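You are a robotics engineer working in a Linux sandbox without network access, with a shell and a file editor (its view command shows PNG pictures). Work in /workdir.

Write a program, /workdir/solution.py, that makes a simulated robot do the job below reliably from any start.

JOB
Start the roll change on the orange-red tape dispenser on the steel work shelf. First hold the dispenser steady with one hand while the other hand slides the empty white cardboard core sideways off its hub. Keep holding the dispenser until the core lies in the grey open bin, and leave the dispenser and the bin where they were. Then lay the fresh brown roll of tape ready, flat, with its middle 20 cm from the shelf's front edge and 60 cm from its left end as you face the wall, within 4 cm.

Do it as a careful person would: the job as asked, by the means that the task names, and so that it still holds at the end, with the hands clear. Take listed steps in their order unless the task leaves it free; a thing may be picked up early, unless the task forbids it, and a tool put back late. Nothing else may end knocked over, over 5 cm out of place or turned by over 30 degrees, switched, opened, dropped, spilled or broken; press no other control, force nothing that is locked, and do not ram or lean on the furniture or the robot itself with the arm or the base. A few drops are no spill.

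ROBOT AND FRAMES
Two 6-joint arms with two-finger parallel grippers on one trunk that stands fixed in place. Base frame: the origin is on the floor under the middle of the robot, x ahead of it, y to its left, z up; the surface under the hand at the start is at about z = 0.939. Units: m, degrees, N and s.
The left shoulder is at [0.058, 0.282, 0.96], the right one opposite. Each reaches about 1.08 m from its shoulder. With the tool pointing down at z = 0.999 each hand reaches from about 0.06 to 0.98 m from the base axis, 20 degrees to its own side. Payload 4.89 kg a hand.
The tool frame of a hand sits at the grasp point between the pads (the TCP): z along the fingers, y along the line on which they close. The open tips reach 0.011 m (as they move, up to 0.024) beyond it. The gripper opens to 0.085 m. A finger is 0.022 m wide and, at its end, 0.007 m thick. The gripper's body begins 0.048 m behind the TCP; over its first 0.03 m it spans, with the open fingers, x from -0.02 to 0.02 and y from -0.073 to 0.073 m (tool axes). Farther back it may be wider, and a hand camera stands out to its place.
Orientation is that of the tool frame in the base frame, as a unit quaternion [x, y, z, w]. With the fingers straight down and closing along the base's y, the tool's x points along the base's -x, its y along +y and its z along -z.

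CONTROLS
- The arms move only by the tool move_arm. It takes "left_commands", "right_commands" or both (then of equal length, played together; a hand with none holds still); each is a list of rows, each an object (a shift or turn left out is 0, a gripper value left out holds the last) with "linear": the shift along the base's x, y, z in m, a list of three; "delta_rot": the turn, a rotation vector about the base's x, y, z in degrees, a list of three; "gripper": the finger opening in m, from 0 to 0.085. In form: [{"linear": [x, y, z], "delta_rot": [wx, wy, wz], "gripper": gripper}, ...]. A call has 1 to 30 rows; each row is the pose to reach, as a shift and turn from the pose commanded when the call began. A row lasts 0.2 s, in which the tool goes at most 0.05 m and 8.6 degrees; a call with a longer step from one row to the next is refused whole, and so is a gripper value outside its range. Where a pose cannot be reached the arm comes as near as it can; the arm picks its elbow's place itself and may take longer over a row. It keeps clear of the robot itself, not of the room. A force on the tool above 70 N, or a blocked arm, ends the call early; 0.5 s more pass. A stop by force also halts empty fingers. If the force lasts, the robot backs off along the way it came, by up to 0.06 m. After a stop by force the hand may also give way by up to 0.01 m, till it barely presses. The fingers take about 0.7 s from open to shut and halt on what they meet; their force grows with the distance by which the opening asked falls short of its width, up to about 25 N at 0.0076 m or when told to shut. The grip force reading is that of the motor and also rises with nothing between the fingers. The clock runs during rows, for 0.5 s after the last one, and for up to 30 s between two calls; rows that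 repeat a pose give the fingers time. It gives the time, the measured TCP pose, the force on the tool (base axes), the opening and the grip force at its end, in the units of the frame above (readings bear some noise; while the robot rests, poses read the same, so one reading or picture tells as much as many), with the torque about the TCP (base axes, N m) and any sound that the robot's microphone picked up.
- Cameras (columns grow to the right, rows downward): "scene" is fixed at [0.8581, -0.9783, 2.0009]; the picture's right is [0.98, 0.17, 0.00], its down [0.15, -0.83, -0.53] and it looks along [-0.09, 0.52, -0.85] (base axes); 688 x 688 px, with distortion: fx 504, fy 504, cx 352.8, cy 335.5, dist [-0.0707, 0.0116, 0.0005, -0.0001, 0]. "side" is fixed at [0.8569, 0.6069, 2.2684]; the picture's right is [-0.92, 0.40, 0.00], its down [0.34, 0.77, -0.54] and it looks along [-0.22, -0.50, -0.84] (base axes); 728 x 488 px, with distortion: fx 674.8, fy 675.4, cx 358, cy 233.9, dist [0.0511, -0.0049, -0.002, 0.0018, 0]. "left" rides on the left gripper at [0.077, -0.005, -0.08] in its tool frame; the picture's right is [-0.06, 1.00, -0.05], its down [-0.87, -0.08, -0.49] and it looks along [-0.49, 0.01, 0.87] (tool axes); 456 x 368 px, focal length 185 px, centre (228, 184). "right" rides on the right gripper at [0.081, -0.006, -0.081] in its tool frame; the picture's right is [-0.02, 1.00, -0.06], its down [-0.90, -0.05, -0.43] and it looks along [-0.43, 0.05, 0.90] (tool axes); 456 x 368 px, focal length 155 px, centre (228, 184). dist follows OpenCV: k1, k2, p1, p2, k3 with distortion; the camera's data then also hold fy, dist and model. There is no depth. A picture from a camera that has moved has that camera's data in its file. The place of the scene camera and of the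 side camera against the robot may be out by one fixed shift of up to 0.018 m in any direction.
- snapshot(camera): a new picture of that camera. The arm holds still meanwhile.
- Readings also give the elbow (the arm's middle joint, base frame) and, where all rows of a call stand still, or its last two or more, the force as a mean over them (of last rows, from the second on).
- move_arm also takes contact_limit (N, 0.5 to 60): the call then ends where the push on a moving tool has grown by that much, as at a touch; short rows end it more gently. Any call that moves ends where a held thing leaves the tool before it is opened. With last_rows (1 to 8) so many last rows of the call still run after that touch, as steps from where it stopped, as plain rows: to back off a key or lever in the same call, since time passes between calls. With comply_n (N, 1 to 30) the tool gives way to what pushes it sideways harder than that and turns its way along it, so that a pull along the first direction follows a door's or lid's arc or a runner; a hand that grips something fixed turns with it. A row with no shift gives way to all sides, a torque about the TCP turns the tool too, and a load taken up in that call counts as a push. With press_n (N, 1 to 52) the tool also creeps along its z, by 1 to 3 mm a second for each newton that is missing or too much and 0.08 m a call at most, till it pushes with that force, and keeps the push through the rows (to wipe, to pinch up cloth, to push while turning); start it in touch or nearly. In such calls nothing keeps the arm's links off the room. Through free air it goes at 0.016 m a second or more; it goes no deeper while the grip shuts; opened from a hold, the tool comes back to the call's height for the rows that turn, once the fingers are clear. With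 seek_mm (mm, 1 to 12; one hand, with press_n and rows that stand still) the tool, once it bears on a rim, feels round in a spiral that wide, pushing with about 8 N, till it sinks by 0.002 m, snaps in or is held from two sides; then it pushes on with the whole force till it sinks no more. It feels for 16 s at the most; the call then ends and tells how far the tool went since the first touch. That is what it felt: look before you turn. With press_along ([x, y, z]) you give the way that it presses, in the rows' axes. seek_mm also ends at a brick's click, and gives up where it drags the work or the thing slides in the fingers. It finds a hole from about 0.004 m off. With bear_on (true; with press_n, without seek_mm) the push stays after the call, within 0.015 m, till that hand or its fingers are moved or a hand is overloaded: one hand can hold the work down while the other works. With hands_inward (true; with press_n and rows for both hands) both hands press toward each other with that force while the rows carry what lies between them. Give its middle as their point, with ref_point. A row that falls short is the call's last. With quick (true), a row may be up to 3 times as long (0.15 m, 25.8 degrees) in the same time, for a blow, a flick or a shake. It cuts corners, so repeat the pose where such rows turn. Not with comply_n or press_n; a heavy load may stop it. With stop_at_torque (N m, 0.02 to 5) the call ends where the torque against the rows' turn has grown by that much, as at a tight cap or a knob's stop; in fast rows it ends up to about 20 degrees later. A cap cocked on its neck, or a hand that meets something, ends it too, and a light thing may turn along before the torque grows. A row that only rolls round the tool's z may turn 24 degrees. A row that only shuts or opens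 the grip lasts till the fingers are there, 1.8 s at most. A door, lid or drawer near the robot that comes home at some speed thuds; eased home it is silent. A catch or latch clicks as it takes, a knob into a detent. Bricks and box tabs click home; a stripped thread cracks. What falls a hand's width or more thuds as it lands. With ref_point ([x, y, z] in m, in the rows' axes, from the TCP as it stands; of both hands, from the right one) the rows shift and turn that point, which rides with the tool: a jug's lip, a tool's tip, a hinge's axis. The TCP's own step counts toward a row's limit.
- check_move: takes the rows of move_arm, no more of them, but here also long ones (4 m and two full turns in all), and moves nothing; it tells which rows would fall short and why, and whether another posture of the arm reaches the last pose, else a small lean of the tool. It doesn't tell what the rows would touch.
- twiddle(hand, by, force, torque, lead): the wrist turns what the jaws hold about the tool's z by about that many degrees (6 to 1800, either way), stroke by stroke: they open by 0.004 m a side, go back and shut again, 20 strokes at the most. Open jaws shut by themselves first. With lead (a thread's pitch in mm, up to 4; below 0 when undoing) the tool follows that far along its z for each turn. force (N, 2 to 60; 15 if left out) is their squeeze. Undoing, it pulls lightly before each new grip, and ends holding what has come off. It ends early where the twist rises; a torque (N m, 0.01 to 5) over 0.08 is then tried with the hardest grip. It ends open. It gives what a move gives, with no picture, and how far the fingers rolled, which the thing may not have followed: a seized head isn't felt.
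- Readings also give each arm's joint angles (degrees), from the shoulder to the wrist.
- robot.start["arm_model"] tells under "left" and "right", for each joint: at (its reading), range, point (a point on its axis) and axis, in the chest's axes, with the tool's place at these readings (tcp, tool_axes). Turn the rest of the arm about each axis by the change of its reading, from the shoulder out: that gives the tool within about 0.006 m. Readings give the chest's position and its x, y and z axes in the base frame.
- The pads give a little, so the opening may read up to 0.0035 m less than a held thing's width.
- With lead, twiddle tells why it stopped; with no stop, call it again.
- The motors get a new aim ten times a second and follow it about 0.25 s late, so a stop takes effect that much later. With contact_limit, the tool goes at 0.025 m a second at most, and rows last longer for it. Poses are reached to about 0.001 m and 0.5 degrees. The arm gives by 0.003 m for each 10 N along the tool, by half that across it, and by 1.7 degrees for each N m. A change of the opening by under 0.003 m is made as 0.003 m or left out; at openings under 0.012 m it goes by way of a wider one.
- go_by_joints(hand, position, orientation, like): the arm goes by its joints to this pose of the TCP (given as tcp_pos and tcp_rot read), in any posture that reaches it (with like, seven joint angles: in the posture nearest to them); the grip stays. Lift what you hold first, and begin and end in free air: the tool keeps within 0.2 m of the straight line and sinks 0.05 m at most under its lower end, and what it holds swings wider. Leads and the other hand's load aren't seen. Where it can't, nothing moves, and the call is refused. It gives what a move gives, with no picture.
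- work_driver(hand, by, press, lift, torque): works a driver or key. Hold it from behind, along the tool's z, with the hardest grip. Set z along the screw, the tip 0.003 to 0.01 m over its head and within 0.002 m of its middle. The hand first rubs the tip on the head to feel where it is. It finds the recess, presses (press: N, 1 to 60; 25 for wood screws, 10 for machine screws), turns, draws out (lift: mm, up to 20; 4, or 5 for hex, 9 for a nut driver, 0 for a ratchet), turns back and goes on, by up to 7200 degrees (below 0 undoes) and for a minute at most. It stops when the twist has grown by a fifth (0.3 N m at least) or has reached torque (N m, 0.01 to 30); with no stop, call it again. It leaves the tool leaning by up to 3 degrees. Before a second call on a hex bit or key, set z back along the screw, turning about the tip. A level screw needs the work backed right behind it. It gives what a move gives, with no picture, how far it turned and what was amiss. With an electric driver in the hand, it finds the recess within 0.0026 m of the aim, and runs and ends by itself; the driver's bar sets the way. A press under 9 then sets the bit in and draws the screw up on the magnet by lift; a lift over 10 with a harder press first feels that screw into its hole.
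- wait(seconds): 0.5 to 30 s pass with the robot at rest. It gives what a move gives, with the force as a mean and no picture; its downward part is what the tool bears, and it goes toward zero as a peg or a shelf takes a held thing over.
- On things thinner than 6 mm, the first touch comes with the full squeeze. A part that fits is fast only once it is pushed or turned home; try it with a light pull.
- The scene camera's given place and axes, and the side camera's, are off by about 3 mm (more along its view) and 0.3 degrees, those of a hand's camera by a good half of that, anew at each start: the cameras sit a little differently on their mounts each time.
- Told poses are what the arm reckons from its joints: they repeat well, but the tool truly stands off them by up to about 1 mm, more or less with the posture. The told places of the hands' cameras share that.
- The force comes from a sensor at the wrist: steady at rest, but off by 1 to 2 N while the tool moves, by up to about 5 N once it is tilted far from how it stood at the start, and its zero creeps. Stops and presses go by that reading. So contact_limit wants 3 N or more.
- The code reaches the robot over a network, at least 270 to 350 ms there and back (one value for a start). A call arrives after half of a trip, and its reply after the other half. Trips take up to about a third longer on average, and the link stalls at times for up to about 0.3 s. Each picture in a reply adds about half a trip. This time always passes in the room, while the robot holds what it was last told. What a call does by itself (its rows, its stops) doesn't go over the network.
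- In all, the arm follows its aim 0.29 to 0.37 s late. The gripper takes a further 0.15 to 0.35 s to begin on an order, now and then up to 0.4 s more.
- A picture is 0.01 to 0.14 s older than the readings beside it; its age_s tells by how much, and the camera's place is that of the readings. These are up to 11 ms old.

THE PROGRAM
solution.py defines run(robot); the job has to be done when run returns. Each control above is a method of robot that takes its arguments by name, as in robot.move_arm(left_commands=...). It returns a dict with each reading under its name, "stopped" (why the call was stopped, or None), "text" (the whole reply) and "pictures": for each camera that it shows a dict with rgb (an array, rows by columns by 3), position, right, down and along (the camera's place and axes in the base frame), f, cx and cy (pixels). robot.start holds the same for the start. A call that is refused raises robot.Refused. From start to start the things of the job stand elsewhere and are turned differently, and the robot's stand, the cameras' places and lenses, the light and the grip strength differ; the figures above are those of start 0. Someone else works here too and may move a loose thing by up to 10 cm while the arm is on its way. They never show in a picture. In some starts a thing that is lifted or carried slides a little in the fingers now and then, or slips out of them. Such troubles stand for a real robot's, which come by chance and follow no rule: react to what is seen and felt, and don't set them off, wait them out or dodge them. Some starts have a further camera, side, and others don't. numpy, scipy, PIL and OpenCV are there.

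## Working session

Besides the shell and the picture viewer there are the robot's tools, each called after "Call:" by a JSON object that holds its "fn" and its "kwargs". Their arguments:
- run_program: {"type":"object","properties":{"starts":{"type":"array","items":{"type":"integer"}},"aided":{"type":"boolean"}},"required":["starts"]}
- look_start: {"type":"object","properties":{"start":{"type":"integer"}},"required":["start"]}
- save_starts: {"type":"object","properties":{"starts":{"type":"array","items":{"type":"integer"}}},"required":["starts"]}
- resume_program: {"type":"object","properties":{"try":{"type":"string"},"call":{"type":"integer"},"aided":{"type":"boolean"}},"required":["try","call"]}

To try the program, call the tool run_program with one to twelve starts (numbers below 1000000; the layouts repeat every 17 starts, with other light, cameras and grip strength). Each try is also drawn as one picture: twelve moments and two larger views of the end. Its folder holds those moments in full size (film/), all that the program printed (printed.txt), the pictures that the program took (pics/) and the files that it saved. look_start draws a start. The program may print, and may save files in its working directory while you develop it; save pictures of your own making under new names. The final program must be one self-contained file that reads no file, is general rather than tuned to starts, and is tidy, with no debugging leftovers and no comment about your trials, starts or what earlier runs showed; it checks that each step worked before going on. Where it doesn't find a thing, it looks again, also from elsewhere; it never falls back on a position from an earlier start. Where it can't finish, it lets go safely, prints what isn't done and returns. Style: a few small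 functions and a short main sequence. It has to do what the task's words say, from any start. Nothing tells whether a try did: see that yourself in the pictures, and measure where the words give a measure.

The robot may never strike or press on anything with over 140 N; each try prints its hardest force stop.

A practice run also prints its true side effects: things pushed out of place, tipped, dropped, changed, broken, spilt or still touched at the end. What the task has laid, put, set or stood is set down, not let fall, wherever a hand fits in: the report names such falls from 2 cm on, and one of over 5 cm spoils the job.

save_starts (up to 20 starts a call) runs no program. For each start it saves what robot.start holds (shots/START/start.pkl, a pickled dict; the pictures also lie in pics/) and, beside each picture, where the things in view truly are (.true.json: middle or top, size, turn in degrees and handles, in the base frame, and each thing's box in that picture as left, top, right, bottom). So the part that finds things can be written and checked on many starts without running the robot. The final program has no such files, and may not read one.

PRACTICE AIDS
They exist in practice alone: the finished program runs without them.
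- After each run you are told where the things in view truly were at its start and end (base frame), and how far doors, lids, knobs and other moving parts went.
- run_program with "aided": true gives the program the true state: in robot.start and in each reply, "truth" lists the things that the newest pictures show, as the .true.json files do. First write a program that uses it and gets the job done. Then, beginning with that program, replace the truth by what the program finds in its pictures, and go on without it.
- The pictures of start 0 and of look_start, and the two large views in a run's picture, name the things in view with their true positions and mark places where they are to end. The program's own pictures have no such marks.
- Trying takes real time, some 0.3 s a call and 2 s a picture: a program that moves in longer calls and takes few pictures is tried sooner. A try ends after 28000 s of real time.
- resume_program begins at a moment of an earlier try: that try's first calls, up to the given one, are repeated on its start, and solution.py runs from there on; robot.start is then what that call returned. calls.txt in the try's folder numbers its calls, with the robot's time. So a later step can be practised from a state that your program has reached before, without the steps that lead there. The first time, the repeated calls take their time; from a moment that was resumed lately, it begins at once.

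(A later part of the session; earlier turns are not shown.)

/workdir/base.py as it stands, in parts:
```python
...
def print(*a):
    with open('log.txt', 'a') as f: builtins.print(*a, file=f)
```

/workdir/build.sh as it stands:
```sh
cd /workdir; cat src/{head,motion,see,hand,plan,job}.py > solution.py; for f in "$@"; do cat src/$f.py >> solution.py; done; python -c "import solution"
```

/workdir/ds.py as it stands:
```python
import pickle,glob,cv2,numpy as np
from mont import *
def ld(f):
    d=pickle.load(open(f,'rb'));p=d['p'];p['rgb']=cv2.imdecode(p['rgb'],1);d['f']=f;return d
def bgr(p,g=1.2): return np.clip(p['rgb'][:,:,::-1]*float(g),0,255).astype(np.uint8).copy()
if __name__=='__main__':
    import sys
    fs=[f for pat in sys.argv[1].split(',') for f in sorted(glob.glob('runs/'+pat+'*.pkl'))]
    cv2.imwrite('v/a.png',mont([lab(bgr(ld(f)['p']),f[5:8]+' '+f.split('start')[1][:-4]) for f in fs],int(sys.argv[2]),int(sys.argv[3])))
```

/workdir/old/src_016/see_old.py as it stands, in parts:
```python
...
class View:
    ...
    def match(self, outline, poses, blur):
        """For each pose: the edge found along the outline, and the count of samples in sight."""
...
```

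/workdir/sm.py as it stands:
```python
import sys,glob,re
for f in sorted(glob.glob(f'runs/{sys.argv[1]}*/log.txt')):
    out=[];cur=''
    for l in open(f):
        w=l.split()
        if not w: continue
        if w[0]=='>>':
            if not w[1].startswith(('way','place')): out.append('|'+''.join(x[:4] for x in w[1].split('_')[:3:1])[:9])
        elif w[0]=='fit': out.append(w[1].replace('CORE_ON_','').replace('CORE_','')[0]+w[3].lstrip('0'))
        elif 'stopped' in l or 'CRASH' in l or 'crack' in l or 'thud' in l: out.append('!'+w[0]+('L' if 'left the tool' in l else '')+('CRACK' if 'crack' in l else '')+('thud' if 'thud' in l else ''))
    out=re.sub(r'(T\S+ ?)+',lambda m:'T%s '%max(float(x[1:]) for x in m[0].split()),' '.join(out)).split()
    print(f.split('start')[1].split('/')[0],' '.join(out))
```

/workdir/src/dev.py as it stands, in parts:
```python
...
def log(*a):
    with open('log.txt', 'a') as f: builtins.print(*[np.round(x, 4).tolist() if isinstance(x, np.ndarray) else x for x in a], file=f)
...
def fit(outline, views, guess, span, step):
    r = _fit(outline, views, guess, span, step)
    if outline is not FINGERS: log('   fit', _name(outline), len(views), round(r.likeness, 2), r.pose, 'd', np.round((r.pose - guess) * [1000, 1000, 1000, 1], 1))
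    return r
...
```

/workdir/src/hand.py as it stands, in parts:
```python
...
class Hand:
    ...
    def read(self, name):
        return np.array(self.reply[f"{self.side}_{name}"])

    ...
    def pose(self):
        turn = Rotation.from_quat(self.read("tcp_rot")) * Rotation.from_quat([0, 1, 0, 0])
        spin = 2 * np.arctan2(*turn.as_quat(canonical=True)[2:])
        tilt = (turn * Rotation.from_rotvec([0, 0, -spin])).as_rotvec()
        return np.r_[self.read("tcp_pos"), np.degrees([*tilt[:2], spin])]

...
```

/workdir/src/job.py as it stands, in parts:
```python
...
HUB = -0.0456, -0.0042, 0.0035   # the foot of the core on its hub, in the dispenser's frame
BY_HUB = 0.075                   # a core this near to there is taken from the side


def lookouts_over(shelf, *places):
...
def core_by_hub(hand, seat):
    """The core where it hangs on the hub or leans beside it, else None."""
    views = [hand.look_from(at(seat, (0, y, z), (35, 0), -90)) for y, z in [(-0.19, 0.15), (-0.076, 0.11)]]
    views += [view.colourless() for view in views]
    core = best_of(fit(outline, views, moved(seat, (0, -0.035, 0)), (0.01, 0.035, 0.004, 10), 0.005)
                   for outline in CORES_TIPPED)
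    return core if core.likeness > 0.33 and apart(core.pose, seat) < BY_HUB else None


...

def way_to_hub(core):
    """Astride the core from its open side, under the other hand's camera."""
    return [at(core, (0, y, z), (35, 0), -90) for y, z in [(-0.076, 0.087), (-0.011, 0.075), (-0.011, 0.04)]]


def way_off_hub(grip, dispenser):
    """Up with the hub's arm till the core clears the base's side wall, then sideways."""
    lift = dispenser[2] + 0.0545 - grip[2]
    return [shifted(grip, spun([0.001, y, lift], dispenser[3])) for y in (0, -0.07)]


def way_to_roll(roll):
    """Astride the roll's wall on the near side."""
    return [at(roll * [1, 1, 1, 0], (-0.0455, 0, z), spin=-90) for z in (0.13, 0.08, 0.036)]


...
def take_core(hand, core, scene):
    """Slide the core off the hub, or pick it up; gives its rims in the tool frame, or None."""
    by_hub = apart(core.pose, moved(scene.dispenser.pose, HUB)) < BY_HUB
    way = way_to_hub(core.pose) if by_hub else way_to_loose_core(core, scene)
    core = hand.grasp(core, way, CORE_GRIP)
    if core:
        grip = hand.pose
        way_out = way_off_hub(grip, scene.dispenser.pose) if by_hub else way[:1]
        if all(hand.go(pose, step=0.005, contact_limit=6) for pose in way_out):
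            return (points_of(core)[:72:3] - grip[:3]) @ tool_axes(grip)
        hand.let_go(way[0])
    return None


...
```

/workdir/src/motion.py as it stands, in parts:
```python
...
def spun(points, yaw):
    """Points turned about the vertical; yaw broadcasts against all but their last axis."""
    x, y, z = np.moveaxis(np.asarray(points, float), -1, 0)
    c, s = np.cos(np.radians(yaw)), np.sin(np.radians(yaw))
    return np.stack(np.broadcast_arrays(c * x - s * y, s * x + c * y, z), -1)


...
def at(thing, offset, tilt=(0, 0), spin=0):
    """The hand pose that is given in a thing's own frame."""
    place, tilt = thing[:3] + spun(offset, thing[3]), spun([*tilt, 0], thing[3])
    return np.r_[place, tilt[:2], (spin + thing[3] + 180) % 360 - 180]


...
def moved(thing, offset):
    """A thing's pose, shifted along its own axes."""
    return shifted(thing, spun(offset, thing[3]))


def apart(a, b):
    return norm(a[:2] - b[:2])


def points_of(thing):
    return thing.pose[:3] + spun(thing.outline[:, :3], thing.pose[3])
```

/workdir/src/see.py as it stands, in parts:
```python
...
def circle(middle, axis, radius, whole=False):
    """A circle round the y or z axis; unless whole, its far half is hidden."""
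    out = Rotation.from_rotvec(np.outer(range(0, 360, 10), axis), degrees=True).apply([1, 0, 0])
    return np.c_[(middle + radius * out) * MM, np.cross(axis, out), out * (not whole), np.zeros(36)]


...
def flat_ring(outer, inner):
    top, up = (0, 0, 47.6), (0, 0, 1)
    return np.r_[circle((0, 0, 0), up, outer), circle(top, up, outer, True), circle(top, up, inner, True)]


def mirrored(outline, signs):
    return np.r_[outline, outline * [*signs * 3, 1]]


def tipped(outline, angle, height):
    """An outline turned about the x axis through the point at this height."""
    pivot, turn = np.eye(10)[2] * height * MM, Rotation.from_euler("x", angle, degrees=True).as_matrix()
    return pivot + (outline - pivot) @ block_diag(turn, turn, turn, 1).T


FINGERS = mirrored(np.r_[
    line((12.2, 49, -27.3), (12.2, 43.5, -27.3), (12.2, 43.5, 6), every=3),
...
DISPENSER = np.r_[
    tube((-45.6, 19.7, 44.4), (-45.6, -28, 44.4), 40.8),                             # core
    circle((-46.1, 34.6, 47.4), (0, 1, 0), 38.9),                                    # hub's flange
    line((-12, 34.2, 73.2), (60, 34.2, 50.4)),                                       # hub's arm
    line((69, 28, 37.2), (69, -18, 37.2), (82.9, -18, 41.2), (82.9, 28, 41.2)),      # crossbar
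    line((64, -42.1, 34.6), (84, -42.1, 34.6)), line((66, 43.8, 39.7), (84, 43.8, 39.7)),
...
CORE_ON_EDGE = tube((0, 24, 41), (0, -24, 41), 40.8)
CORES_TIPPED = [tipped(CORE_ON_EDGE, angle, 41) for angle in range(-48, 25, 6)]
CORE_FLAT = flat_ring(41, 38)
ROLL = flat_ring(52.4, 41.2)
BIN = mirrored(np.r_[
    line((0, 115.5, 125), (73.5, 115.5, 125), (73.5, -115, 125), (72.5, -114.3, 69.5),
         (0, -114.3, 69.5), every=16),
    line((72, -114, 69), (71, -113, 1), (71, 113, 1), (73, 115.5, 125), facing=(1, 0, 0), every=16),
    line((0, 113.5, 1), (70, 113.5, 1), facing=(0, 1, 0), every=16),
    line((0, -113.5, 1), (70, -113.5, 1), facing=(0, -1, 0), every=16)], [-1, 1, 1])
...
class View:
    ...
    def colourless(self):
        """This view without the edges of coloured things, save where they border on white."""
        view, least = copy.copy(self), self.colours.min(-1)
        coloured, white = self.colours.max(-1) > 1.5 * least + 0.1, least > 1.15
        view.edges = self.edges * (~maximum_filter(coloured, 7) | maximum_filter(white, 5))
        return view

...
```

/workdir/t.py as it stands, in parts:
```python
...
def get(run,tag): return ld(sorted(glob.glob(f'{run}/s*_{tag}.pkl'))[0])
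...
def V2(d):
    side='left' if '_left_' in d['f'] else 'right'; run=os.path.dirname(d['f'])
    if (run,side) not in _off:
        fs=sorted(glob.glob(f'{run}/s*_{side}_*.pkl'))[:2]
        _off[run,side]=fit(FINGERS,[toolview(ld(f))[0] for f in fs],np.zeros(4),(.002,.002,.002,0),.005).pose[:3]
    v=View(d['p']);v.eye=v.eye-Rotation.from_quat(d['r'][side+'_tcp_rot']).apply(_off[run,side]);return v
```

View /workdir/v/a.png

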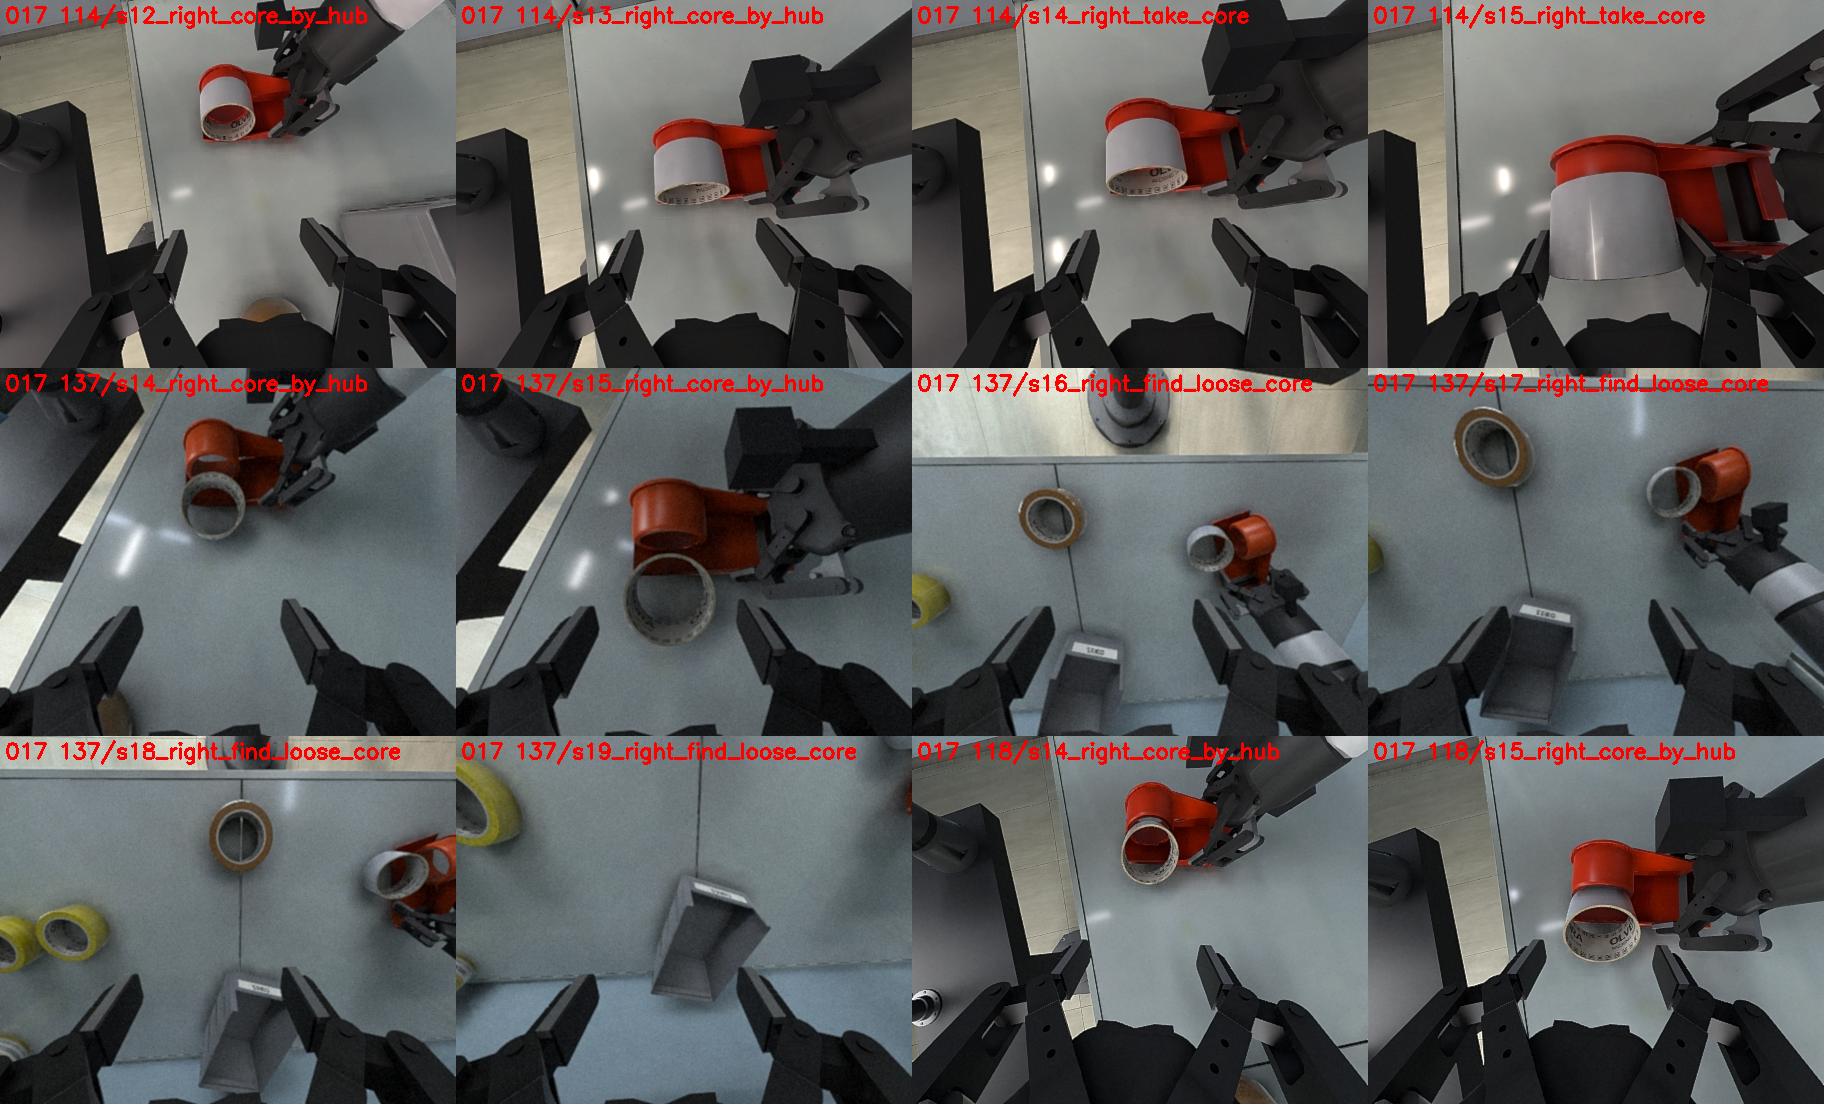

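```bash
cd /workdir && python - <<'E'
def sub(f,a,b):
    s=open(f).read(); assert s.count(a)==1,(f,a,s.count(a)); open(f,'w').write(s.replace(a,b))
def between(f,a,b,new):
    s=open(f).read(); i=s.index(a); j=s.index(b,i); open(f,'w').write(s[:i]+new+s[j:])
between('src/see.py','def tipped','FINGERS =','''def tipped(outline, angle):
    """An outline turned about the x axis, and resting on the ground again."""
    turn = Rotation.from_euler("x", angle, degrees=True).as_matrix()
    turned = outline @ block_diag(turn, turn, turn, 1).T
    turned[:, 1:3] -= turned[:, 1].mean(), turned[:, 2].min()
    return turned


''')
sub('src/see.py','tipped(CORE_ON_EDGE, angle, 41) for angle in range(-48, 25, 6)','tipped(CORE_ON_EDGE, angle) for angle in range(-120, 31, 6)')
between('src/job.py','def way_to_hub','def way_to_roll','''def way_to_hub(core):
    """Astride the core's outer half, coming from the side under the other hand's camera."""
    middle, outward = core.outline[:, :3].mean(0), core.outline[-1, 3:6]
    return [at(core.pose, middle + 0.011 * outward + (0, y, z), (HUB_LEAN, 0), -90)
            for y, z in [(-0.065, 0.046), (0, 0.034), (0, -0.001)]]


def way_off_hub(core, dispenser):
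    """Level the core and lift it, with the hub's arm, clear of the base's side wall; then sideways."""
    lean = HUB_LEAN + np.degrees(core.outline[-1, 5]).clip(0, 12)
    foot = np.r_[core.pose[:2], dispenser[2:]]
    return [at(foot, (0.001, y, 0.0545), (lean, 0), -90) for y in (-0.011, -0.081)]


''')
sub('src/job.py','way_to_hub(core.pose)','way_to_hub(core)')
sub('src/job.py','way_off_hub(grip, scene','way_off_hub(core, scene')
sub('src/job.py','(0, y, z), (35, 0), -90)) for','(0, y, z), (HUB_LEAN, 0), -90))\n             for')
sub('src/job.py','taken from the side\n','taken from the side\nHUB_LEAN = 35                    # by a hand that leans this much\n')
E
python mk3.py '{12:0.03,1:0.12,14:0.028,3:0.032,4:0.11,5:0.14}' '{}' >/dev/null; bash build.sh dev dev3; sed -n '/^def core_by_hub/,/^def way_to_roll/p' src/job.py
```

```text
def core_by_hub(hand, seat):
    """The core where it hangs on the hub or leans beside it, else None."""
    views = [hand.look_from(at(seat, (0, y, z), (HUB_LEAN, 0), -90))
             for y, z in [(-0.19, 0.15), (-0.076, 0.11)]]
    views += [view.colourless() for view in views]
    core = best_of(fit(outline, views, moved(seat, (0, -0.035, 0)), (0.01, 0.035, 0.004, 10), 0.005)
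                   for outline in CORES_TIPPED)
    return core if core.likeness > 0.33 and apart(core.pose, seat) < BY_HUB else None


def find_loose_core(hand, shelf):
    lookouts = lookouts_over(shelf, (0.12, -0.62), (0.25, -0.62), (0.2, -0.8), (0.35, -0.8),
                             (0.35, -0.64), (0.42, -0.85), (0.35, -1.0), (0.15, -1.0))
    for views in hand.survey(lookouts, "the core"):
        if len(views) > 2:
            found = fit_core(views, np.r_[views[1].eye[:2] + [0.12, 0], shelf[2:]], 0.33)
            if found.likeness > 0.29:
                return found


# ---------------------------------------------------------------- the steps

def way_to_base(dispenser):
    """Astride the dispenser's base, leaning away from the core."""
    hold = at(dispenser, (0.034, 0, 0.0265), (0, 23.5))
    return [raised(hold, 0.09), raised(hold, 0.06), hold]


def way_to_hub(core):
    """Astride the core's outer half, coming from the side under the other hand's camera."""
    middle, outward = core.outline[:, :3].mean(0), core.outline[-1, 3:6]
    return [at(core.pose, middle + 0.011 * outward + (0, y, z), (HUB_LEAN, 0), -90)
            for y, z in [(-0.065, 0.046), (0, 0.034), (0, -0.001)]]


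def way_off_hub(core, dispenser):
    """Level the core and lift it, with the hub's arm, clear of the base's side wall; then sideways."""
    lean = HUB_LEAN + np.degrees(core.outline[-1, 5]).clip(0, 12)
    foot = np.r_[core.pose[:2], dispenser[2:]]
    return [at(foot, (0.001, y, 0.0545), (lean, 0), -90) for y in (-0.011, -0.081)]


def way_to_roll(roll):
```

Call:
{"fn": "run_program", "kwargs": {"starts": [114,137,116,139,140,141], "aided": true}}

```text
start 114: the program ran to its end; ended at 206 s after 77 calls; force stops 0; side effects: none; picture: runs/018_start114/film.png
truly, at the start (base frame, m): tape dispenser middle [0.62, 0.215, 0.97], turned -104.0 degrees; empty tape core middle [0.575, 0.222, 0.99], turned -14.0 degrees; core bin top [0.793, -0.081, 0.95], turned 80.0 degrees; roll of packing tape middle [0.531, -0.119, 0.97], turned -88.0 degrees; front work shelf top [0.496, -0.431, 0.946], turned -94.0 degrees; right hub arm middle [0.6, 0.236, 0.991], turned to -0.0 degrees (shut 0.0, open 42.0); brown tape end middle [0.569, -0.083, 0.97], turned to 0.0 degrees (shut 0.0, open 110.0); tape end middle [0.583, -0.123, 0.97], turned to -0.0 degrees (shut 0.0, open 110.0); tape end middle [0.58, -0.101, 0.97], turned to -0.0 degrees (shut 0.0, open 110.0); right tape roller middle [0.7, 0.195, 0.962], turned to 0.0 degrees (shut 0.0, open 360.0); core bin middle [0.793, -0.081, 1.009], turned 80.0 degrees
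truly, at the end (base frame, m): tape dispenser middle [0.62, 0.215, 0.97], turned -104.0 degrees; empty tape core middle [0.854, -0.103, 0.974], turned -48.0 degrees; core bin top [0.793, -0.081, 0.95], turned 80.0 degrees; roll of packing tape middle [0.607, -0.012, 0.97], turned -88.0 degrees; front work shelf top [0.496, -0.431, 0.946], turned -94.0 degrees; right hub arm middle [0.6, 0.237, 0.991], turned to -0.0 degrees (shut 0.0, open 42.0); tape end middle [0.658, -0.015, 0.97], turned to -0.0 degrees (shut 0.0, open 110.0); tape end middle [0.655, 0.006, 0.97], turned to -0.0 degrees (shut 0.0, open 110.0); brown tape end middle [0.644, 0.024, 0.97], turned to 0.0 degrees (shut 0.0, open 110.0); right tape roller middle [0.701, 0.196, 0.962], turned to -0.0 degrees (shut 0.0, open 360.0); core bin middle [0.793, -0.081, 1.009], turned 80.0 degrees; roll of packing tape middle [0.684, -0.46, 0.97], turned 106.0 degrees
truly, parts that move: right hub arm turns from 0 (shut) to 42 (open) degrees: -0 at the start, -0 to 4.2 on the way, -0 at the end; brown tape end turns from 0 (shut) to 110 (open) degrees: 0 at the start, 0 to 0 on the way, 0 at the end; tape end turns from 0 (shut) to 110 (open) degrees: -0 at the start, -0 to -0 on the way, -0 at the end; tape end turns from 0 (shut) to 110 (open) degrees: -0 at the start, -0 to -0 on the way, 0 at the end; right tape roller turns from 0 (shut) to 360 (open) degrees: 0 at the start, 0 to 0 on the way, -0 at the end; tape end turns from 0 (shut) to 110 (open) degrees: 0 at the start, 0 to 0 on the way, 0 at the end; tape end turns from 0 (shut) to 110 (open) degrees: 0 at the start, 0 to 0 on the way, 0 at the end; blue hub arm turns from 0 (shut) to 42 (open) degrees: 1.6 at the start, 1.6 to 1.6 on the way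, 1.6 at the end
Done: the core lies in the bin and the fresh roll is ready.

start 137: the program ran to its end; ended at 213 s after 71 calls; force stops 0; side effects: none; picture: runs/018_start137/film.png
truly, at the start (base frame, m): tape dispenser middle [0.581, 0.29, 0.963], turned -65.0 degrees; empty tape core middle [0.542, 0.267, 0.983], turned 25.0 degrees; core bin top [0.95, -0.033, 0.943], turned -103.0 degrees; roll of packing tape middle [0.533, -0.089, 0.963], turned -113.0 degrees; front work shelf top [0.587, -0.359, 0.939], turned -83.0 degrees; brown tape end middle [0.583, -0.073, 0.963], turned to 0.0 degrees (shut 0.0, open 110.0); tape end middle [0.585, -0.094, 0.963], turned to -0.0 degrees (shut 0.0, open 110.0); right hub arm middle [0.552, 0.294, 0.984], turned to -0.0 degrees (shut 0.0, open 42.0); right tape roller middle [0.656, 0.325, 0.955], turned to 0.0 degrees (shut 0.0, open 360.0)
truly, at the end (base frame, m): tape dispenser middle [0.581, 0.29, 0.963], turned -65.0 degrees; empty tape core middle [0.573, 0.203, 0.969], turned 120.0 degrees; core bin top [0.95, -0.033, 0.943], turned -103.0 degrees; roll of packing tape middle [0.533, -0.089, 0.963], turned -113.0 degrees; front work shelf top [0.587, -0.359, 0.939], turned -83.0 degrees; right hub arm middle [0.551, 0.294, 0.984], turned to -0.0 degrees (shut 0.0, open 42.0); right tape roller middle [0.656, 0.325, 0.955], turned to 0.0 degrees (shut 0.0, open 360.0); roll of packing tape middle [0.738, -0.397, 0.963], turned 117.0 degrees; brown tape end middle [0.583, -0.073, 0.963], turned to 0.0 degrees (shut 0.0, open 110.0); tape end middle [0.585, -0.094, 0.963], turned to -0.0 degrees (shut 0.0, open 110.0); roll of packing tape middle [0.774, -0.534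, 0.963], turned -133.0 degrees
truly, parts that move: brown tape end turns from 0 (shut) to 110 (open) degrees: 0 at the start, 0 to 0 on the way, 0 at the end; tape end turns from 0 (shut) to 110 (open) degrees: -0 at the start, -0 to -0 on the way, -0 at the end; right hub arm turns from 0 (shut) to 42 (open) degrees: -0 at the start, -0 to 3.6 on the way, -0 at the end; right tape roller turns from 0 (shut) to 360 (open) degrees: 0 at the start, 0 to 0 on the way, 0 at the end; tape end turns from 0 (shut) to 110 (open) degrees: -0 at the start, -0 to -0 on the way, -0 at the end; tape end turns from 0 (shut) to 110 (open) degrees: 0 at the start, 0 to 0 on the way, 0 at the end; tape end turns from 0 (shut) to 110 (open) degrees: -0 at the start, -0 to -0 on the way, -0 at the end; tape end turns from 0 (shut) to 110 (open) degrees: -0 at the start, -0 to -0 on the way, -0 at the end
Not done: the core is not in the bin and the fresh roll is not laid ready, because the core was not found.

start 116: the program ran to its end; ended at 190 s after 75 calls; force stops 0; side effects: none; picture: runs/018_start116/film.png
truly, at the start (base frame, m): tape dispenser middle [0.586, 0.197, 0.964], turned -84.0 degrees; empty tape core middle [0.541, 0.188, 0.984], turned 6.0 degrees; core bin top [0.842, -0.106, 0.944], turned -177.0 degrees; roll of packing tape middle [0.615, -0.179, 0.964], turned -84.0 degrees; front work shelf top [0.546, -0.469, 0.94], turned -88.0 degrees; right hub arm middle [0.56, 0.21, 0.985], turned to -0.0 degrees (shut 0.0, open 42.0); right tape roller middle [0.668, 0.205, 0.956], turned to 0.0 degrees (shut 0.0, open 360.0); brown tape end middle [0.65, -0.141, 0.964], turned to 0.0 degrees (shut 0.0, open 110.0); tape end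 middle [0.663, -0.158, 0.964], turned to -0.0 degrees (shut 0.0, open 110.0); core bin middle [0.842, -0.106, 1.003], turned -177.0 degrees; tape end middle [0.752, -0.489, 0.964], turned to 0.0 degrees (shut 0.0, open 110.0); tape end middle [0.745, -0.509, 0.964], turned to 0.0 degrees (shut 0.0, open 110.0)
truly, at the end (base frame, m): tape dispenser middle [0.586, 0.196, 0.964], turned -84.0 degrees; empty tape core middle [0.815, -0.068, 0.968], turned 129.0 degrees; core bin top [0.842, -0.106, 0.944], turned -177.0 degrees; roll of packing tape middle [0.61, -0.039, 0.964], turned -83.0 degrees; front work shelf top [0.546, -0.469, 0.94], turned -88.0 degrees; right hub arm middle [0.56, 0.21, 0.985], turned to -0.0 degrees (shut 0.0, open 42.0); tape end middle [0.658, -0.017, 0.964], turned to 0.0 degrees (shut 0.0, open 110.0); brown tape end middle [0.645, 0.0, 0.964], turned to 0.0 degrees (shut 0.0, open 110.0); right tape roller middle [0.668, 0.204, 0.956], turned to -0.0 degrees (shut 0.0, open 360.0); core bin middle [0.842, -0.106, 1.003], turned -177.0 degrees
truly, parts that move: right hub arm turns from 0 (shut) to 42 (open) degrees: -0 at the start, -0 to 4.2 on the way, -0 at the end; right tape roller turns from 0 (shut) to 360 (open) degrees: 0 at the start, 0 to 0 on the way, -0 at the end; brown tape end turns from 0 (shut) to 110 (open) degrees: 0 at the start, 0 to 0 on the way, 0 at the end; tape end turns from 0 (shut) to 110 (open) degrees: -0 at the start, -0 to -0 on the way, -0 at the end; tape end turns from 0 (shut) to 110 (open) degrees: 0 at the start, 0 to 0 on the way, 0 at the end; tape end turns from 0 (shut) to 110 (open) degrees: 0 at the start, 0 to 0 on the way, 0 at the end; tape end turns from 0 (shut) to 110 (open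) degrees: -0 at the start, -0 to -0 on the way, -0 at the end; tape end turns from 0 (shut) to 110 (open) degrees: 0 at the start, 0 to 0 on the way, 0 at the end
Done: the core lies in the bin and the fresh roll is ready.

start 139: the program ran to its end; ended at 191 s after 75 calls; force stops 0; side effects: none; picture: runs/018_start139/film.png
truly, at the start (base frame, m): tape dispenser middle [0.602, 0.344, 0.955], turned -84.0 degrees; empty tape core middle [0.557, 0.335, 0.976], turned 6.0 degrees; roll of packing tape middle [0.521, -0.232, 0.955], turned -97.0 degrees; front work shelf top [0.526, -0.308, 0.932], turned -91.0 degrees; right hub arm middle [0.576, 0.357, 0.976], turned to -0.0 degrees (shut 0.0, open 42.0); right tape roller middle [0.684, 0.353, 0.948], turned to 0.0 degrees (shut 0.0, open 360.0); tape end middle [0.572, -0.243, 0.955], turned to -0.0 degrees (shut 0.0, open 110.0)
truly, at the end (base frame, m): tape dispenser middle [0.602, 0.344, 0.955], turned -83.0 degrees; empty tape core middle [0.912, -0.139, 0.976], turned -57.0 degrees; roll of packing tape middle [0.613, 0.118, 0.955], turned -97.0 degrees; front work shelf top [0.526, -0.308, 0.932], turned -91.0 degrees; right hub arm middle [0.575, 0.357, 0.976], turned to -0.0 degrees (shut 0.0, open 42.0); tape end middle [0.663, 0.107, 0.955], turned to 0.0 degrees (shut 0.0, open 110.0); right tape roller middle [0.684, 0.354, 0.948], turned to 0.0 degrees (shut 0.0, open 360.0); core bin middle [0.925, -0.127, 0.994], turned 83.0 degrees
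truly, parts that move: right hub arm turns from 0 (shut) to 42 (open) degrees: -0 at the start, -0 to 4.2 on the way, -0 at the end; right tape roller turns from 0 (shut) to 360 (open) degrees: 0 at the start, 0 to 0 on the way, 0 at the end; tape end turns from 0 (shut) to 110 (open) degrees: -0 at the start, -0 to -0 on the way, 0 at the end; brown tape end turns from 0 (shut) to 110 (open) degrees: 0 at the start, 0 to 0 on the way, 0 at the end; tape end turns from 0 (shut) to 110 (open) degrees: -0 at the start, -0 to -0 on the way, -0 at the end; tape end turns from 0 (shut) to 110 (open) degrees: -0 at the start, -0 to -0 on the way, -0 at the end; tape end turns from 0 (shut) to 110 (open) degrees: 0 at the start, 0 to 0 on the way, 0 at the end; tape end turns from 0 (shut) to 110 (open) degrees: 0 at the start, 0 to 0 on the way, 0 at the end
Done: the core lies in the bin and the fresh roll is ready.

start 140: the program ran to its end; ended at 201 s after 80 calls; force stops 0; side effects: none; picture: runs/018_start140/film.png
truly, at the start (base frame, m): tape dispenser middle [0.619, 0.224, 0.957], turned -77.0 degrees; empty tape core middle [0.575, 0.21, 0.977], turned 13.0 degrees; core bin top [0.796, -0.272, 0.937], turned -150.0 degrees; roll of packing tape middle [0.511, -0.171, 0.957], turned -85.0 degrees; front work shelf top [0.521, -0.442, 0.933], turned -92.0 degrees; right hub arm middle [0.591, 0.234, 0.978], turned to -0.0 degrees (shut 0.0, open 42.0); tape end middle [0.563, -0.172, 0.957], turned to -0.0 degrees (shut 0.0, open 110.0); tape end middle [0.558, -0.15, 0.957], turned to -0.0 degrees (shut 0.0, open 110.0); brown tape end middle [0.546, -0.133, 0.957], turned to 0.0 degrees (shut 0.0, open 110.0); right tape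 roller middle [0.699, 0.243, 0.949], turned to 0.0 degrees (shut 0.0, open 360.0); tape end middle [0.635, -0.472, 0.957], turned to 0.0 degrees (shut 0.0, open 110.0); core bin middle [0.796, -0.272, 0.995], turned -150.0 degrees; roll of packing tape middle [0.677, -0.502, 0.957], turned 108.0 degrees; left tape end middle [0.652, -0.547, 0.957], turned to -0.0 degrees (shut 0.0, open 110.0)
truly, at the end (base frame, m): 
truly, parts that move: right hub arm turns from 0 (shut) to 42 (open) degrees: -0 at the start, -0 to 3.3 on the way, -0 at the end; tape end turns from 0 (shut) to 110 (open) degrees: -0 at the start, -0 to -0 on the way, -0 at the end; tape end turns from 0 (shut) to 110 (open) degrees: -0 at the start, -0 to -0 on the way, -0 at the end; brown tape end turns from 0 (shut) to 110 (open) degrees: 0 at the start, 0 to 0 on the way, 0 at the end; right tape roller turns from 0 (shut) to 360 (open) degrees: 0 at the start, 0 to 0 on the way, -0 at the end; tape end turns from 0 (shut) to 110 (open) degrees: 0 at the start, 0 to 0 on the way, 0 at the end; left tape end turns from 0 (shut) to 110 (open) degrees: -0 at the start, -0 to -0 on the way, -0 at the end; tape end turns from 0 (shut) to 110 (open) degrees: -0 at the start, -0 to -0 on the way, -0 at the end
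Done: the core lies in the bin and the fresh roll is ready.

start 141: the program ran to its end; ended at 213 s after 80 calls; force stops 0; side effects: none; picture: runs/018_start141/film.png
truly, at the start (base frame, m): tape dispenser middle [0.602, 0.267, 0.959], turned -84.0 degrees; empty tape core middle [0.557, 0.258, 0.98], turned 6.0 degrees; core bin top [0.963, -0.294, 0.939], turned -44.0 degrees; roll of packing tape middle [0.569, -0.371, 0.959], turned -85.0 degrees; front work shelf top [0.522, -0.404, 0.936], turned -91.0 degrees; right hub arm middle [0.575, 0.281, 0.98], turned to -0.0 degrees (shut 0.0, open 42.0); right tape roller middle [0.684, 0.275, 0.952], turned to 0.0 degrees (shut 0.0, open 360.0)
truly, at the end (base frame, m): tape dispenser middle [0.602, 0.267, 0.959], turned -84.0 degrees; empty tape core middle [0.979, -0.273, 0.98], turned -4.0 degrees; core bin top [0.963, -0.294, 0.94], turned -44.0 degrees; roll of packing tape middle [0.606, 0.021, 0.959], turned -84.0 degrees; front work shelf top [0.522, -0.404, 0.936], turned -91.0 degrees; right hub arm middle [0.575, 0.28, 0.98], turned to -0.0 degrees (shut 0.0, open 42.0); right tape roller middle [0.684, 0.275, 0.952], turned to -0.1 degrees (shut 0.0, open 360.0)
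truly, parts that move: right hub arm turns from 0 (shut) to 42 (open) degrees: -0 at the start, -0 to 3.6 on the way, -0 at the end; right tape roller turns from 0 (shut) to 360 (open) degrees: 0 at the start, -0.1 to 0 on the way, -0.1 at the end; tape end turns from 0 (shut) to 110 (open) degrees: -0 at the start, -0 to -0 on the way, -0 at the end; tape end turns from 0 (shut) to 110 (open) degrees: -0 at the start, -0 to -0 on the way, -0 at the end; tape end turns from 0 (shut) to 110 (open) degrees: 0 at the start, 0 to 0 on the way, 0 at the end; tape end turns from 0 (shut) to 110 (open) degrees: 0 at the start, 0 to 0 on the way, 0 at the end; right tape end turns from 0 (shut) to 110 (open) degrees: 0 at the start, 0 to 0 on the way, 0 at the end; tape end turns from 0 (shut) to 110 (open) degrees: 0 at the start, 0 to 0 on the way, 0 at the end
Done: the core lies in the bin and the fresh roll is ready.
```

```bash
cd /workdir && python sm.py 018 | sed 's/|finddisp.*|holddisp//' ; grep "fit T" runs/018_start137/log.txt | head -12; cat > t16.py <<'E'
exec(open('t.py').read())
from multiprocessing import Pool
def ring(m,axis,r):
    c=circle(m,axis,r); c[:,6:9]=axis; return c
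EDGE3=np.r_[CORE_ON_EDGE,ring((0,24,41),(0,1,0),38.3),ring((0,-24,41),(0,-1,0),38.3)]
EDGE4=np.r_[CORE_ON_EDGE,ring((0,24,41),(0,1,0),40.8),ring((0,-24,41),(0,-1,0),40.8)]
SETS=dict(E=[tipped(CORE_ON_EDGE,a) for a in range(-54,25,6)],F=[tipped(CORE_FLAT,a) for a in range(-12,37,6)])
def job(r):
    fs=sorted(glob.glob(r+'/s*core_by_hub.pkl'))[:2]
    d0=ld(glob.glob(r+'/s10*')[0]); c=[t for t in d0['T'] if t['name']=='empty tape core'][0]
    seat=np.r_[c['centre'],c['yaw']]-[0,0,.041,0]
    ds=[ld(f) for f in fs]; vs=[V2(d) for d in ds]; vs+=[v.colourless() for v in vs]
    c=[t for d in ds for t in d['T'] if t['name']=='empty tape core']
    out=f'{r[5:]} {c[0]["tilt"] if c else None}'
    for n,S in SETS.items():
        F=[fit(o,vs,moved(seat,(0,-.035,0)),(.01,.035,.004,10),.005) for o in S]
        k=int(np.argmax([f.likeness for f in F])); m=points_of(F[k])[:72].mean(0)
        out+=f' | {n} {F[k].likeness:.2f} k{k} {(spun(m-c[0]["centre"],-seat[3])*1000).round(1) if c else None} {F[k].pose[3]-seat[3]:.0f}'
    return out
with Pool(2) as p: print(*p.map(job,sorted(glob.glob('runs/01[78]_*'))),sep='\n')
E
python t16.py
```

```text
114  D.65 D.46 |takecore E.54 E.4 !SLIP |corebyhub T0.48 |takecore T0.65 |layinbin B.36 !51 |coreinbin E.23 E.23 F.42 |layroll R.56 R.31 !71 |findroll R.22 R.61
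116  D.66 D.53 |takecore E.62 E.65 !SLIP |corebyhub T0.51 |takecore T0.63 |layinbin B.27 !50 |coreinbin E.22 E.22 F.41 |layroll R.58 R.44 !69 |findroll R.24 R.66
137  D.65 D.5 |takecore E.63 E.52 |layinbin !32thud !SLIP |coreinbin E.19 E.19 F.12 |corebyhub T0.34 |takecore |corebyhub T0.3 |findloosc E.22 E.22 F.27 E.19 E.19 F.27 E.17 E.17 F.25 E.17 E.17 F.14 E.18 E.18 F.13 E.18 E.19 F.11 !69
139  D.57 D.29 |takecore E.57 E.52 !SLIP |corebyhub T0.46 |takecore T0.62 |layinbin B.3 !50 |coreinbin E.56 E.56 F.14 |layroll R.54 R.32 !69 |findroll R.2 R.61
140  D.6 D.39 |takecore E.64 E.57 |layinbin !SLIP |coreinbin E.18 E.2 F.1 |corebyhub T0.36 |takecore T0.5 |layinbin B.4 !55 |coreinbin E.2 E.2 F.46 |layroll R.64 R.51 !74 |findroll R.19 R.64
141  D.7 D.36 |takecore E.66 E.6 |layinbin !32thud !SLIP |coreinbin E.2 E.2 F.1 |corebyhub T0.56 |takecore T0.63 |layinbin B.38 !55 |coreinbin E.58 E.58 F.16 |layroll R.66 R.5 !74 |findroll R.18 R.64
   fit T 4 0.22 [0.565, 0.2199, 0.9315, 14.456] d [8.7, -15.0, -11.0, -10.6]
   fit T 4 0.25 [0.5662, 0.2187, 0.9349, 22.4465] d [10.0, -16.2, -7.6, -2.6]
   fit T 4 0.2 [0.5662, 0.2186, 0.9442, 21.153] d [10.0, -16.3, 1.8, -3.9]
   fit T 4 0.22 [0.5678, 0.2151, 0.9337, 24.6654] d [11.6, -19.8, -8.8, -0.4]
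   fit T 4 0.29 [0.5672, 0.2181, 0.9306, 30.7045] d [11.0, -16.7, -11.9, 5.6]
   fit T 4 0.29 [0.5662, 0.2205, 0.9374, 36.9998] d [10.0, -14.4, -5.1, 11.9]
   fit T 4 0.34 [0.5552, 0.2304, 0.9056, 54.9233] d [-1.0, -4.5, -36.9, 29.8]
   fit T 4 0.27 [0.5582, 0.231, 0.9143, 41.3894] d [2.0, -3.9, -28.1, 16.3]
   fit T 4 0.21 [0.5651, 0.2183, 0.9549, 26.75] d [8.9, -16.6, 12.4, 1.7]
   fit T 4 0.16 [0.5663, 0.2592, 0.9415, 28.4739] d [10.1, 24.4, -1.0, 3.4]
   fit T 4 0.17 [0.5688, 0.2107, 0.9432, 32.1447] d [12.6, -24.2, 0.7, 7.1]
   fit T 4 0.2 [0.5655, 0.2158, 0.9324, 16.547] d [9.2, -19.1, -10.1, -8.5]
017_start114 98 | E 0.49 k8 [0.2 0.7 0.5] 2 | F 0.23 k6 [-2.9  5.4 -0.7] 14
017_start115 97 | E 0.51 k8 [ 0.3 -0.5  0.7] 0 | F 0.23 k4 [-0.4  1.4 -1.8] 11
017_start116 76 | E 0.49 k12 [1.3 2.6 1.3] -3 | F 0.17 k8 [-2.4  5.  -5.3] 11
017_start117 99 | E 0.50 k8 [ 1.3  2.3 -1.6] 1 | F 0.24 k4 [ 0.6  3.2 -2.6] 11
017_start118 135 | E 0.38 k3 [-0.3  5.4 -4.2] 10 | F 0.31 k6 [  3.1   1.4 -13.8] -2
017_start136 90 | E 0.51 k9 [ 0.3 -0.4  0.6] -1 | F 0.17 k6 [ 0.1 -0.1  0.1] -0
017_start137 165 | E 0.27 k3 [ -4.   27.4 -29.3] 8 | F 0.32 k5 [ 1.3 -0.1  2.3] -9
017_start138 90 | E 0.22 k0 [-312.7  378.6    9.7] 16 | F 0.14 k5 [-316.7  373.6   14.9] 1
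018_start114 98 | E 0.49 k8 [ 0.8  1.8 -0.8] 2 | F 0.22 k7 [1.2 7.5 0.2] -8
018_start116 97 | E 0.51 k8 [ 1.2 -0.5  1.5] 3 | F 0.21 k5 [-0.1  2.1 -1.2] 15
018_start137 163 | E 0.25 k1 [-2.6 12.7 -6.4] 14 | F 0.32 k5 [1.3 0.  1.5] -3
018_start139 98 | E 0.46 k8 [0.2 1.4 1.2] 3 | F 0.20 k4 [-0.7  3.5 -1.1] 15
018_start140 125 | E 0.36 k4 [ 0.1  2.9 -2.1] -1 | F 0.22 k4 [-2.  -0.1 -3.2] 16
018_start141 90 | E 0.56 k9 [-0.5  0.6  0.3] -7 | F 0.16 k7 [-4.1  7.1 -3. ] 5
```

```bash
cd /workdir && cat > ed.py <<'E'
def sub(f,a,b):
    f=f'/workdir/src/{f}.py'; s=open(f).read(); assert s.count(a)==1,(f,a,s.count(a)); open(f,'w').write(s.replace(a,b))
def between(f,a,b,new):
    f=f'/workdir/src/{f}.py'; s=open(f).read(); i=s.index(a); j=s.index(b,i) if b else len(s); open(f,'w').write(s[:i]+new+s[j:])
E
python - <<'E'
from ed import *
between('see','CORES_TIPPED =','ROLL =','''CORE_FLAT = flat_ring(41, 38)
CORES_TIPPED = [*(tipped(CORE_ON_EDGE, angle) for angle in range(-54, 25, 6)),
                *(tipped(CORE_FLAT, angle) for angle in range(6, 31, 6))]
''')
sub('see','def mirrored','''def rims_of(ring):
    """The points of both rims of a tube or flat ring."""
    return ring[:72, :3].reshape(2, 36, 3)


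def mirrored''')
sub('job','''    middle, outward = core.outline[:, :3].mean(0), core.outline[-1, 3:6]
    return [at(core.pose, middle + 0.011 * outward + (0, y, z)''','''    inner, outer = rims_of(core.outline).mean(1)
    return [at(core.pose, 0.27 * inner + 0.73 * outer + (0, y, z)''')
sub('job','''    lean = HUB_LEAN + np.degrees(core.outline[-1, 5]).clip(0, 12)
''','''    inner, outer = rims_of(core.outline).mean(1)
    lean = HUB_LEAN + np.degrees((outer - inner)[2] / norm(outer - inner)).clip(0, 12)
''')
sub('job','points_of(core)[:72:3]','np.vstack(rims_of(points_of(core))[:, ::3])')
E
grep -n "vstack" src/job.py; python sm.py 01[5678] | grep -o "layinbin B[.0-9]*" | sort | uniq -c | tr '\n' ' '; python sm.py 01[5678] | grep -o "holddisp D[.0-9]* D[.0-9]*" | awk '{print $3}'| sort | head -5 | tr '\n' ' ';  python sm.py 01[5678] | grep -o "layroll R[.0-9]* R[.0-9]*" | awk '{print $3}'| sort | head -5 | tr '\n' ' '; python sm.py 01[5678] | sed 's/|holddisp.*//'
```

```text
134:            return (np.vstack(rims_of(points_of(core))[:, ::3]) - grip[:3]) @ tool_axes(grip)
      1 layinbin B.25       1 layinbin B.26       1 layinbin B.27       1 layinbin B.28       1 layinbin B.29       3 layinbin B.3       1 layinbin B.32       1 layinbin B.35       1 layinbin B.36       1 layinbin B.38       3 layinbin B.39       1 layinbin B.4       2 layinbin B.42       1 layinbin B.45       2 layinbin B.47 D.29 D.29 D.3 D.32 D.36 R.25 R.26 R.28 R.3 R.31 102 |finddisp D.55 D.18 |findshel F.54 L.55 |findbin B.27 |findroll R.25 R.57 
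107 |finddisp D.14 D.58 |findshel F.52 L.53 |findbin B.41 |findroll R.2 R.56 
108 |finddisp D.52 D.2 |findshel F.53 L.4 |findbin B.35 |findroll R.25 R.51 
111 |finddisp D.15 D.5 |findshel F.57 L.53 |findbin B.37 |findroll R.24 R.6 
112 |finddisp D.5 D.16 |findshel F.53 L.54 |findbin B.48 |findroll R.27 R.57 
113 |finddisp D.42 D.15 |findshel F.47 L.47 |findbin B.49 |findroll R.21 R.54 
114 |finddisp D.2 D.44 |findshel F.44 L.48 |findbin B.5 |findroll R.29 R.65 
115 |finddisp D.58 D.15 |findshel F.64 L.68 |findbin B.41 |findroll R.22 R.56 
116 |finddisp D.47 D.18 |findshel F.45 L.5 |findbin B.51 |findroll R.18 R.62 
117 |finddisp D.53 D.17 |findshel F.57 L.59 |findbin B.52 |findroll R.17 R.57 
118 |finddisp D.49 |findshel F.5 L.39 |findbin B.42 |findroll R.2 R.55 
136 |finddisp D.61 D.17 |findshel F.54 L.67 |findbin B.37 |findroll R.2 R.55 
137 |finddisp D.17 D.57 |findshel F.54 L.61 |findbin B.46 |findroll R.58 R.24 
138 |finddisp D.51 D.14 |findshel F.57 L.52 |findbin B.39 |findroll R.26 R.57 
114 |finddisp D.2 D.44 |findshel F.43 L.48 |findbin B.5 |findroll R.29 R.63 
115 |finddisp D.57 D.15 |findshel F.66 L.67 |findbin B.4 |findroll R.2 R.57 
116 |finddisp D.48 D.19 |findshel F.46 L.5 |findbin B.51 |findroll R.2 R.62 
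117 |finddisp D.53 D.17 |findshel F.56 L.58 |findbin B.5 |findroll R.17 R.56 
118 |finddisp D.49 |findshel F.51 L.39 |findbin B.42 |findroll R.19 R.54 
136 |finddisp D.61 D.17 |findshel F.53 L.69 |findbin B.38 |findroll R.19 R.55 
137 |finddisp D.19 D.57 |findshel F.53 L.6 |findbin B.44 |findroll R.56 R.25 
138 |finddisp D.51 D.17 |findshel F.58 L.5 |findbin B.4 |findroll R.26 R.56 
114 |finddisp D.18 D.44 |findshel F.45 L.5 |findbin B.49 |findroll R.28 R.64 
116 |finddisp D.47 D.18 |findshel F.45 L.51 |findbin B.51 |findroll R.18 R.61 
137 |finddisp D.16 D.57 |findshel F.54 L.61 |findbin B.45 |findroll R.56 R.24 
139 |finddisp D.13 D.62 |findshel F.5 L.51 |findbin B.43 |findroll R.16 R.55 
140 |finddisp D.14 D.41 |findshel F.55 L.39 |findbin B.49 |findroll R.63 R.19 
141 |finddisp D.6 |findshel F.49 L.53 |findbin B.39 |findroll R.17 R.55 
```

```bash
cd /workdir && sed -i 's/core.likeness > 0.33 and apart/core.likeness > 0.29 and apart/' src/job.py && cat > t17.py <<'E'
exec(open('t.py').read())
from multiprocessing import Pool
import re,ast
def cases(r):
    L=open(r+'/log.txt').read().splitlines(); out=[];cnt={}
    for a,b in zip(L,L[1:]):
        m=re.match(r'\d+ snap (\d+)',a); n=re.match(r'\s+fit (DISPENSER|CORE_ON_EDGE|ROLL|BIN) 1 (\S+) (\[.*?\])',b)
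        if m and n:
            cnt[n[1]]=cnt.get(n[1],0)+1
            out.append((glob.glob(f'{r}/s{int(m[1]):02d}_*')[0],n[1],cnt[n[1]],np.array(ast.literal_eval(n[3]))))
    return out
def job(r):
    rng=np.random.default_rng(int(r[-3:])); res=[]
    for f,name,k,pose in cases(r):
        if k>2: continue
        v=[V2(ld(f))]; o=globals()[name]
        true=fit(o,v,pose,(.002,.002,0,0),.006).likeness
        # best false peak
        false=0
        for dx,dy in itertools.product((-.04,0,.04),repeat=2):
            if dx or dy:
                g=fit(o,v,pose+[dx,dy,0,0],(.02,.02,0,0),.006)
                if apart(g.pose,pose)>.008: false=max(false,g.likeness)
        mv=[]
        for i in range(6):
            p=moved(pose,spun([rng.uniform(.02,.1),0,0],rng.uniform(0,360)))
            loc=fit(o,v,p,(.002,.002,0,0),.006); g=fit(o,v,p,(.06,.06,0,0),.006)
            mv.append((loc.likeness if apart(loc.pose,p)<.008 else 0,g.likeness))
        res.append((name+str(k),r[-3:],true,false,mv))
    return res
R=sorted(glob.glob('runs/015_*')+glob.glob('runs/017_*')+glob.glob('runs/018_start1[34][019]'))
with Pool(2) as p: A=sum(p.map(job,R),[])
for n in sorted({a[0] for a in A}):
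    B=[a for a in A if a[0]==n]; t=np.array([a[2:4] for a in B]); m=np.concatenate([a[4] for a in B])
    print(n,'true min',np.sort(t[:,0])[:3],'ratio min',np.sort(t[:,0]/t[:,1])[:4],'| moved local max',np.sort(m[:,0])[-4:],'ratio max',np.sort((m[:,0]>.18)*m[:,0]/m[:,1])[-4:])
E
time python t17.py
```

```text
BIN1 true min [0.25 0.26 0.28] ratio min [1.04 1.07 1.13 1.26] | moved local max [0.2  0.21 0.22 0.22] ratio max [0.55 0.62 0.63 0.76]
CORE_ON_EDGE1 true min [0.44 0.53 0.55] ratio min [1.13 1.27 1.3  1.3 ] | moved local max [0.24 0.24 0.25 0.3 ] ratio max [0.4  0.46 0.53 0.88]
CORE_ON_EDGE2 true min [0.37 0.45 0.45] ratio min [1.37 1.52 1.58 1.58] | moved local max [0.19 0.21 0.23 0.26] ratio max [0.3  0.31 0.42 0.44]
DISPENSER1 true min [0.52 0.55 0.57] ratio min [1.65 1.79 1.89 1.97] | moved local max [0.22 0.23 0.24 0.24] ratio max [0.36 0.37 0.38 0.76]
DISPENSER2 true min [0.29 0.32 0.33] ratio min [1.42 1.62 1.68 1.78] | moved local max [0.14 0.16 0.17 0.17] ratio max [0. 0. 0. 0.]
ROLL1 true min [0.5  0.54 0.55] ratio min [1.99 2.11 2.22 2.22] | moved local max [0.03 0.03 0.04 0.04] ratio max [0. 0. 0. 0.]
ROLL2 true min [0.28 0.32 0.32] ratio min [1.65 1.83 1.96 1.97] | moved local max [0.07 0.08 0.08 0.09] ratio max [0. 0. 0. 0.]
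real	1m40.983s
user	3m16.530s
sys	0m1.153s
```

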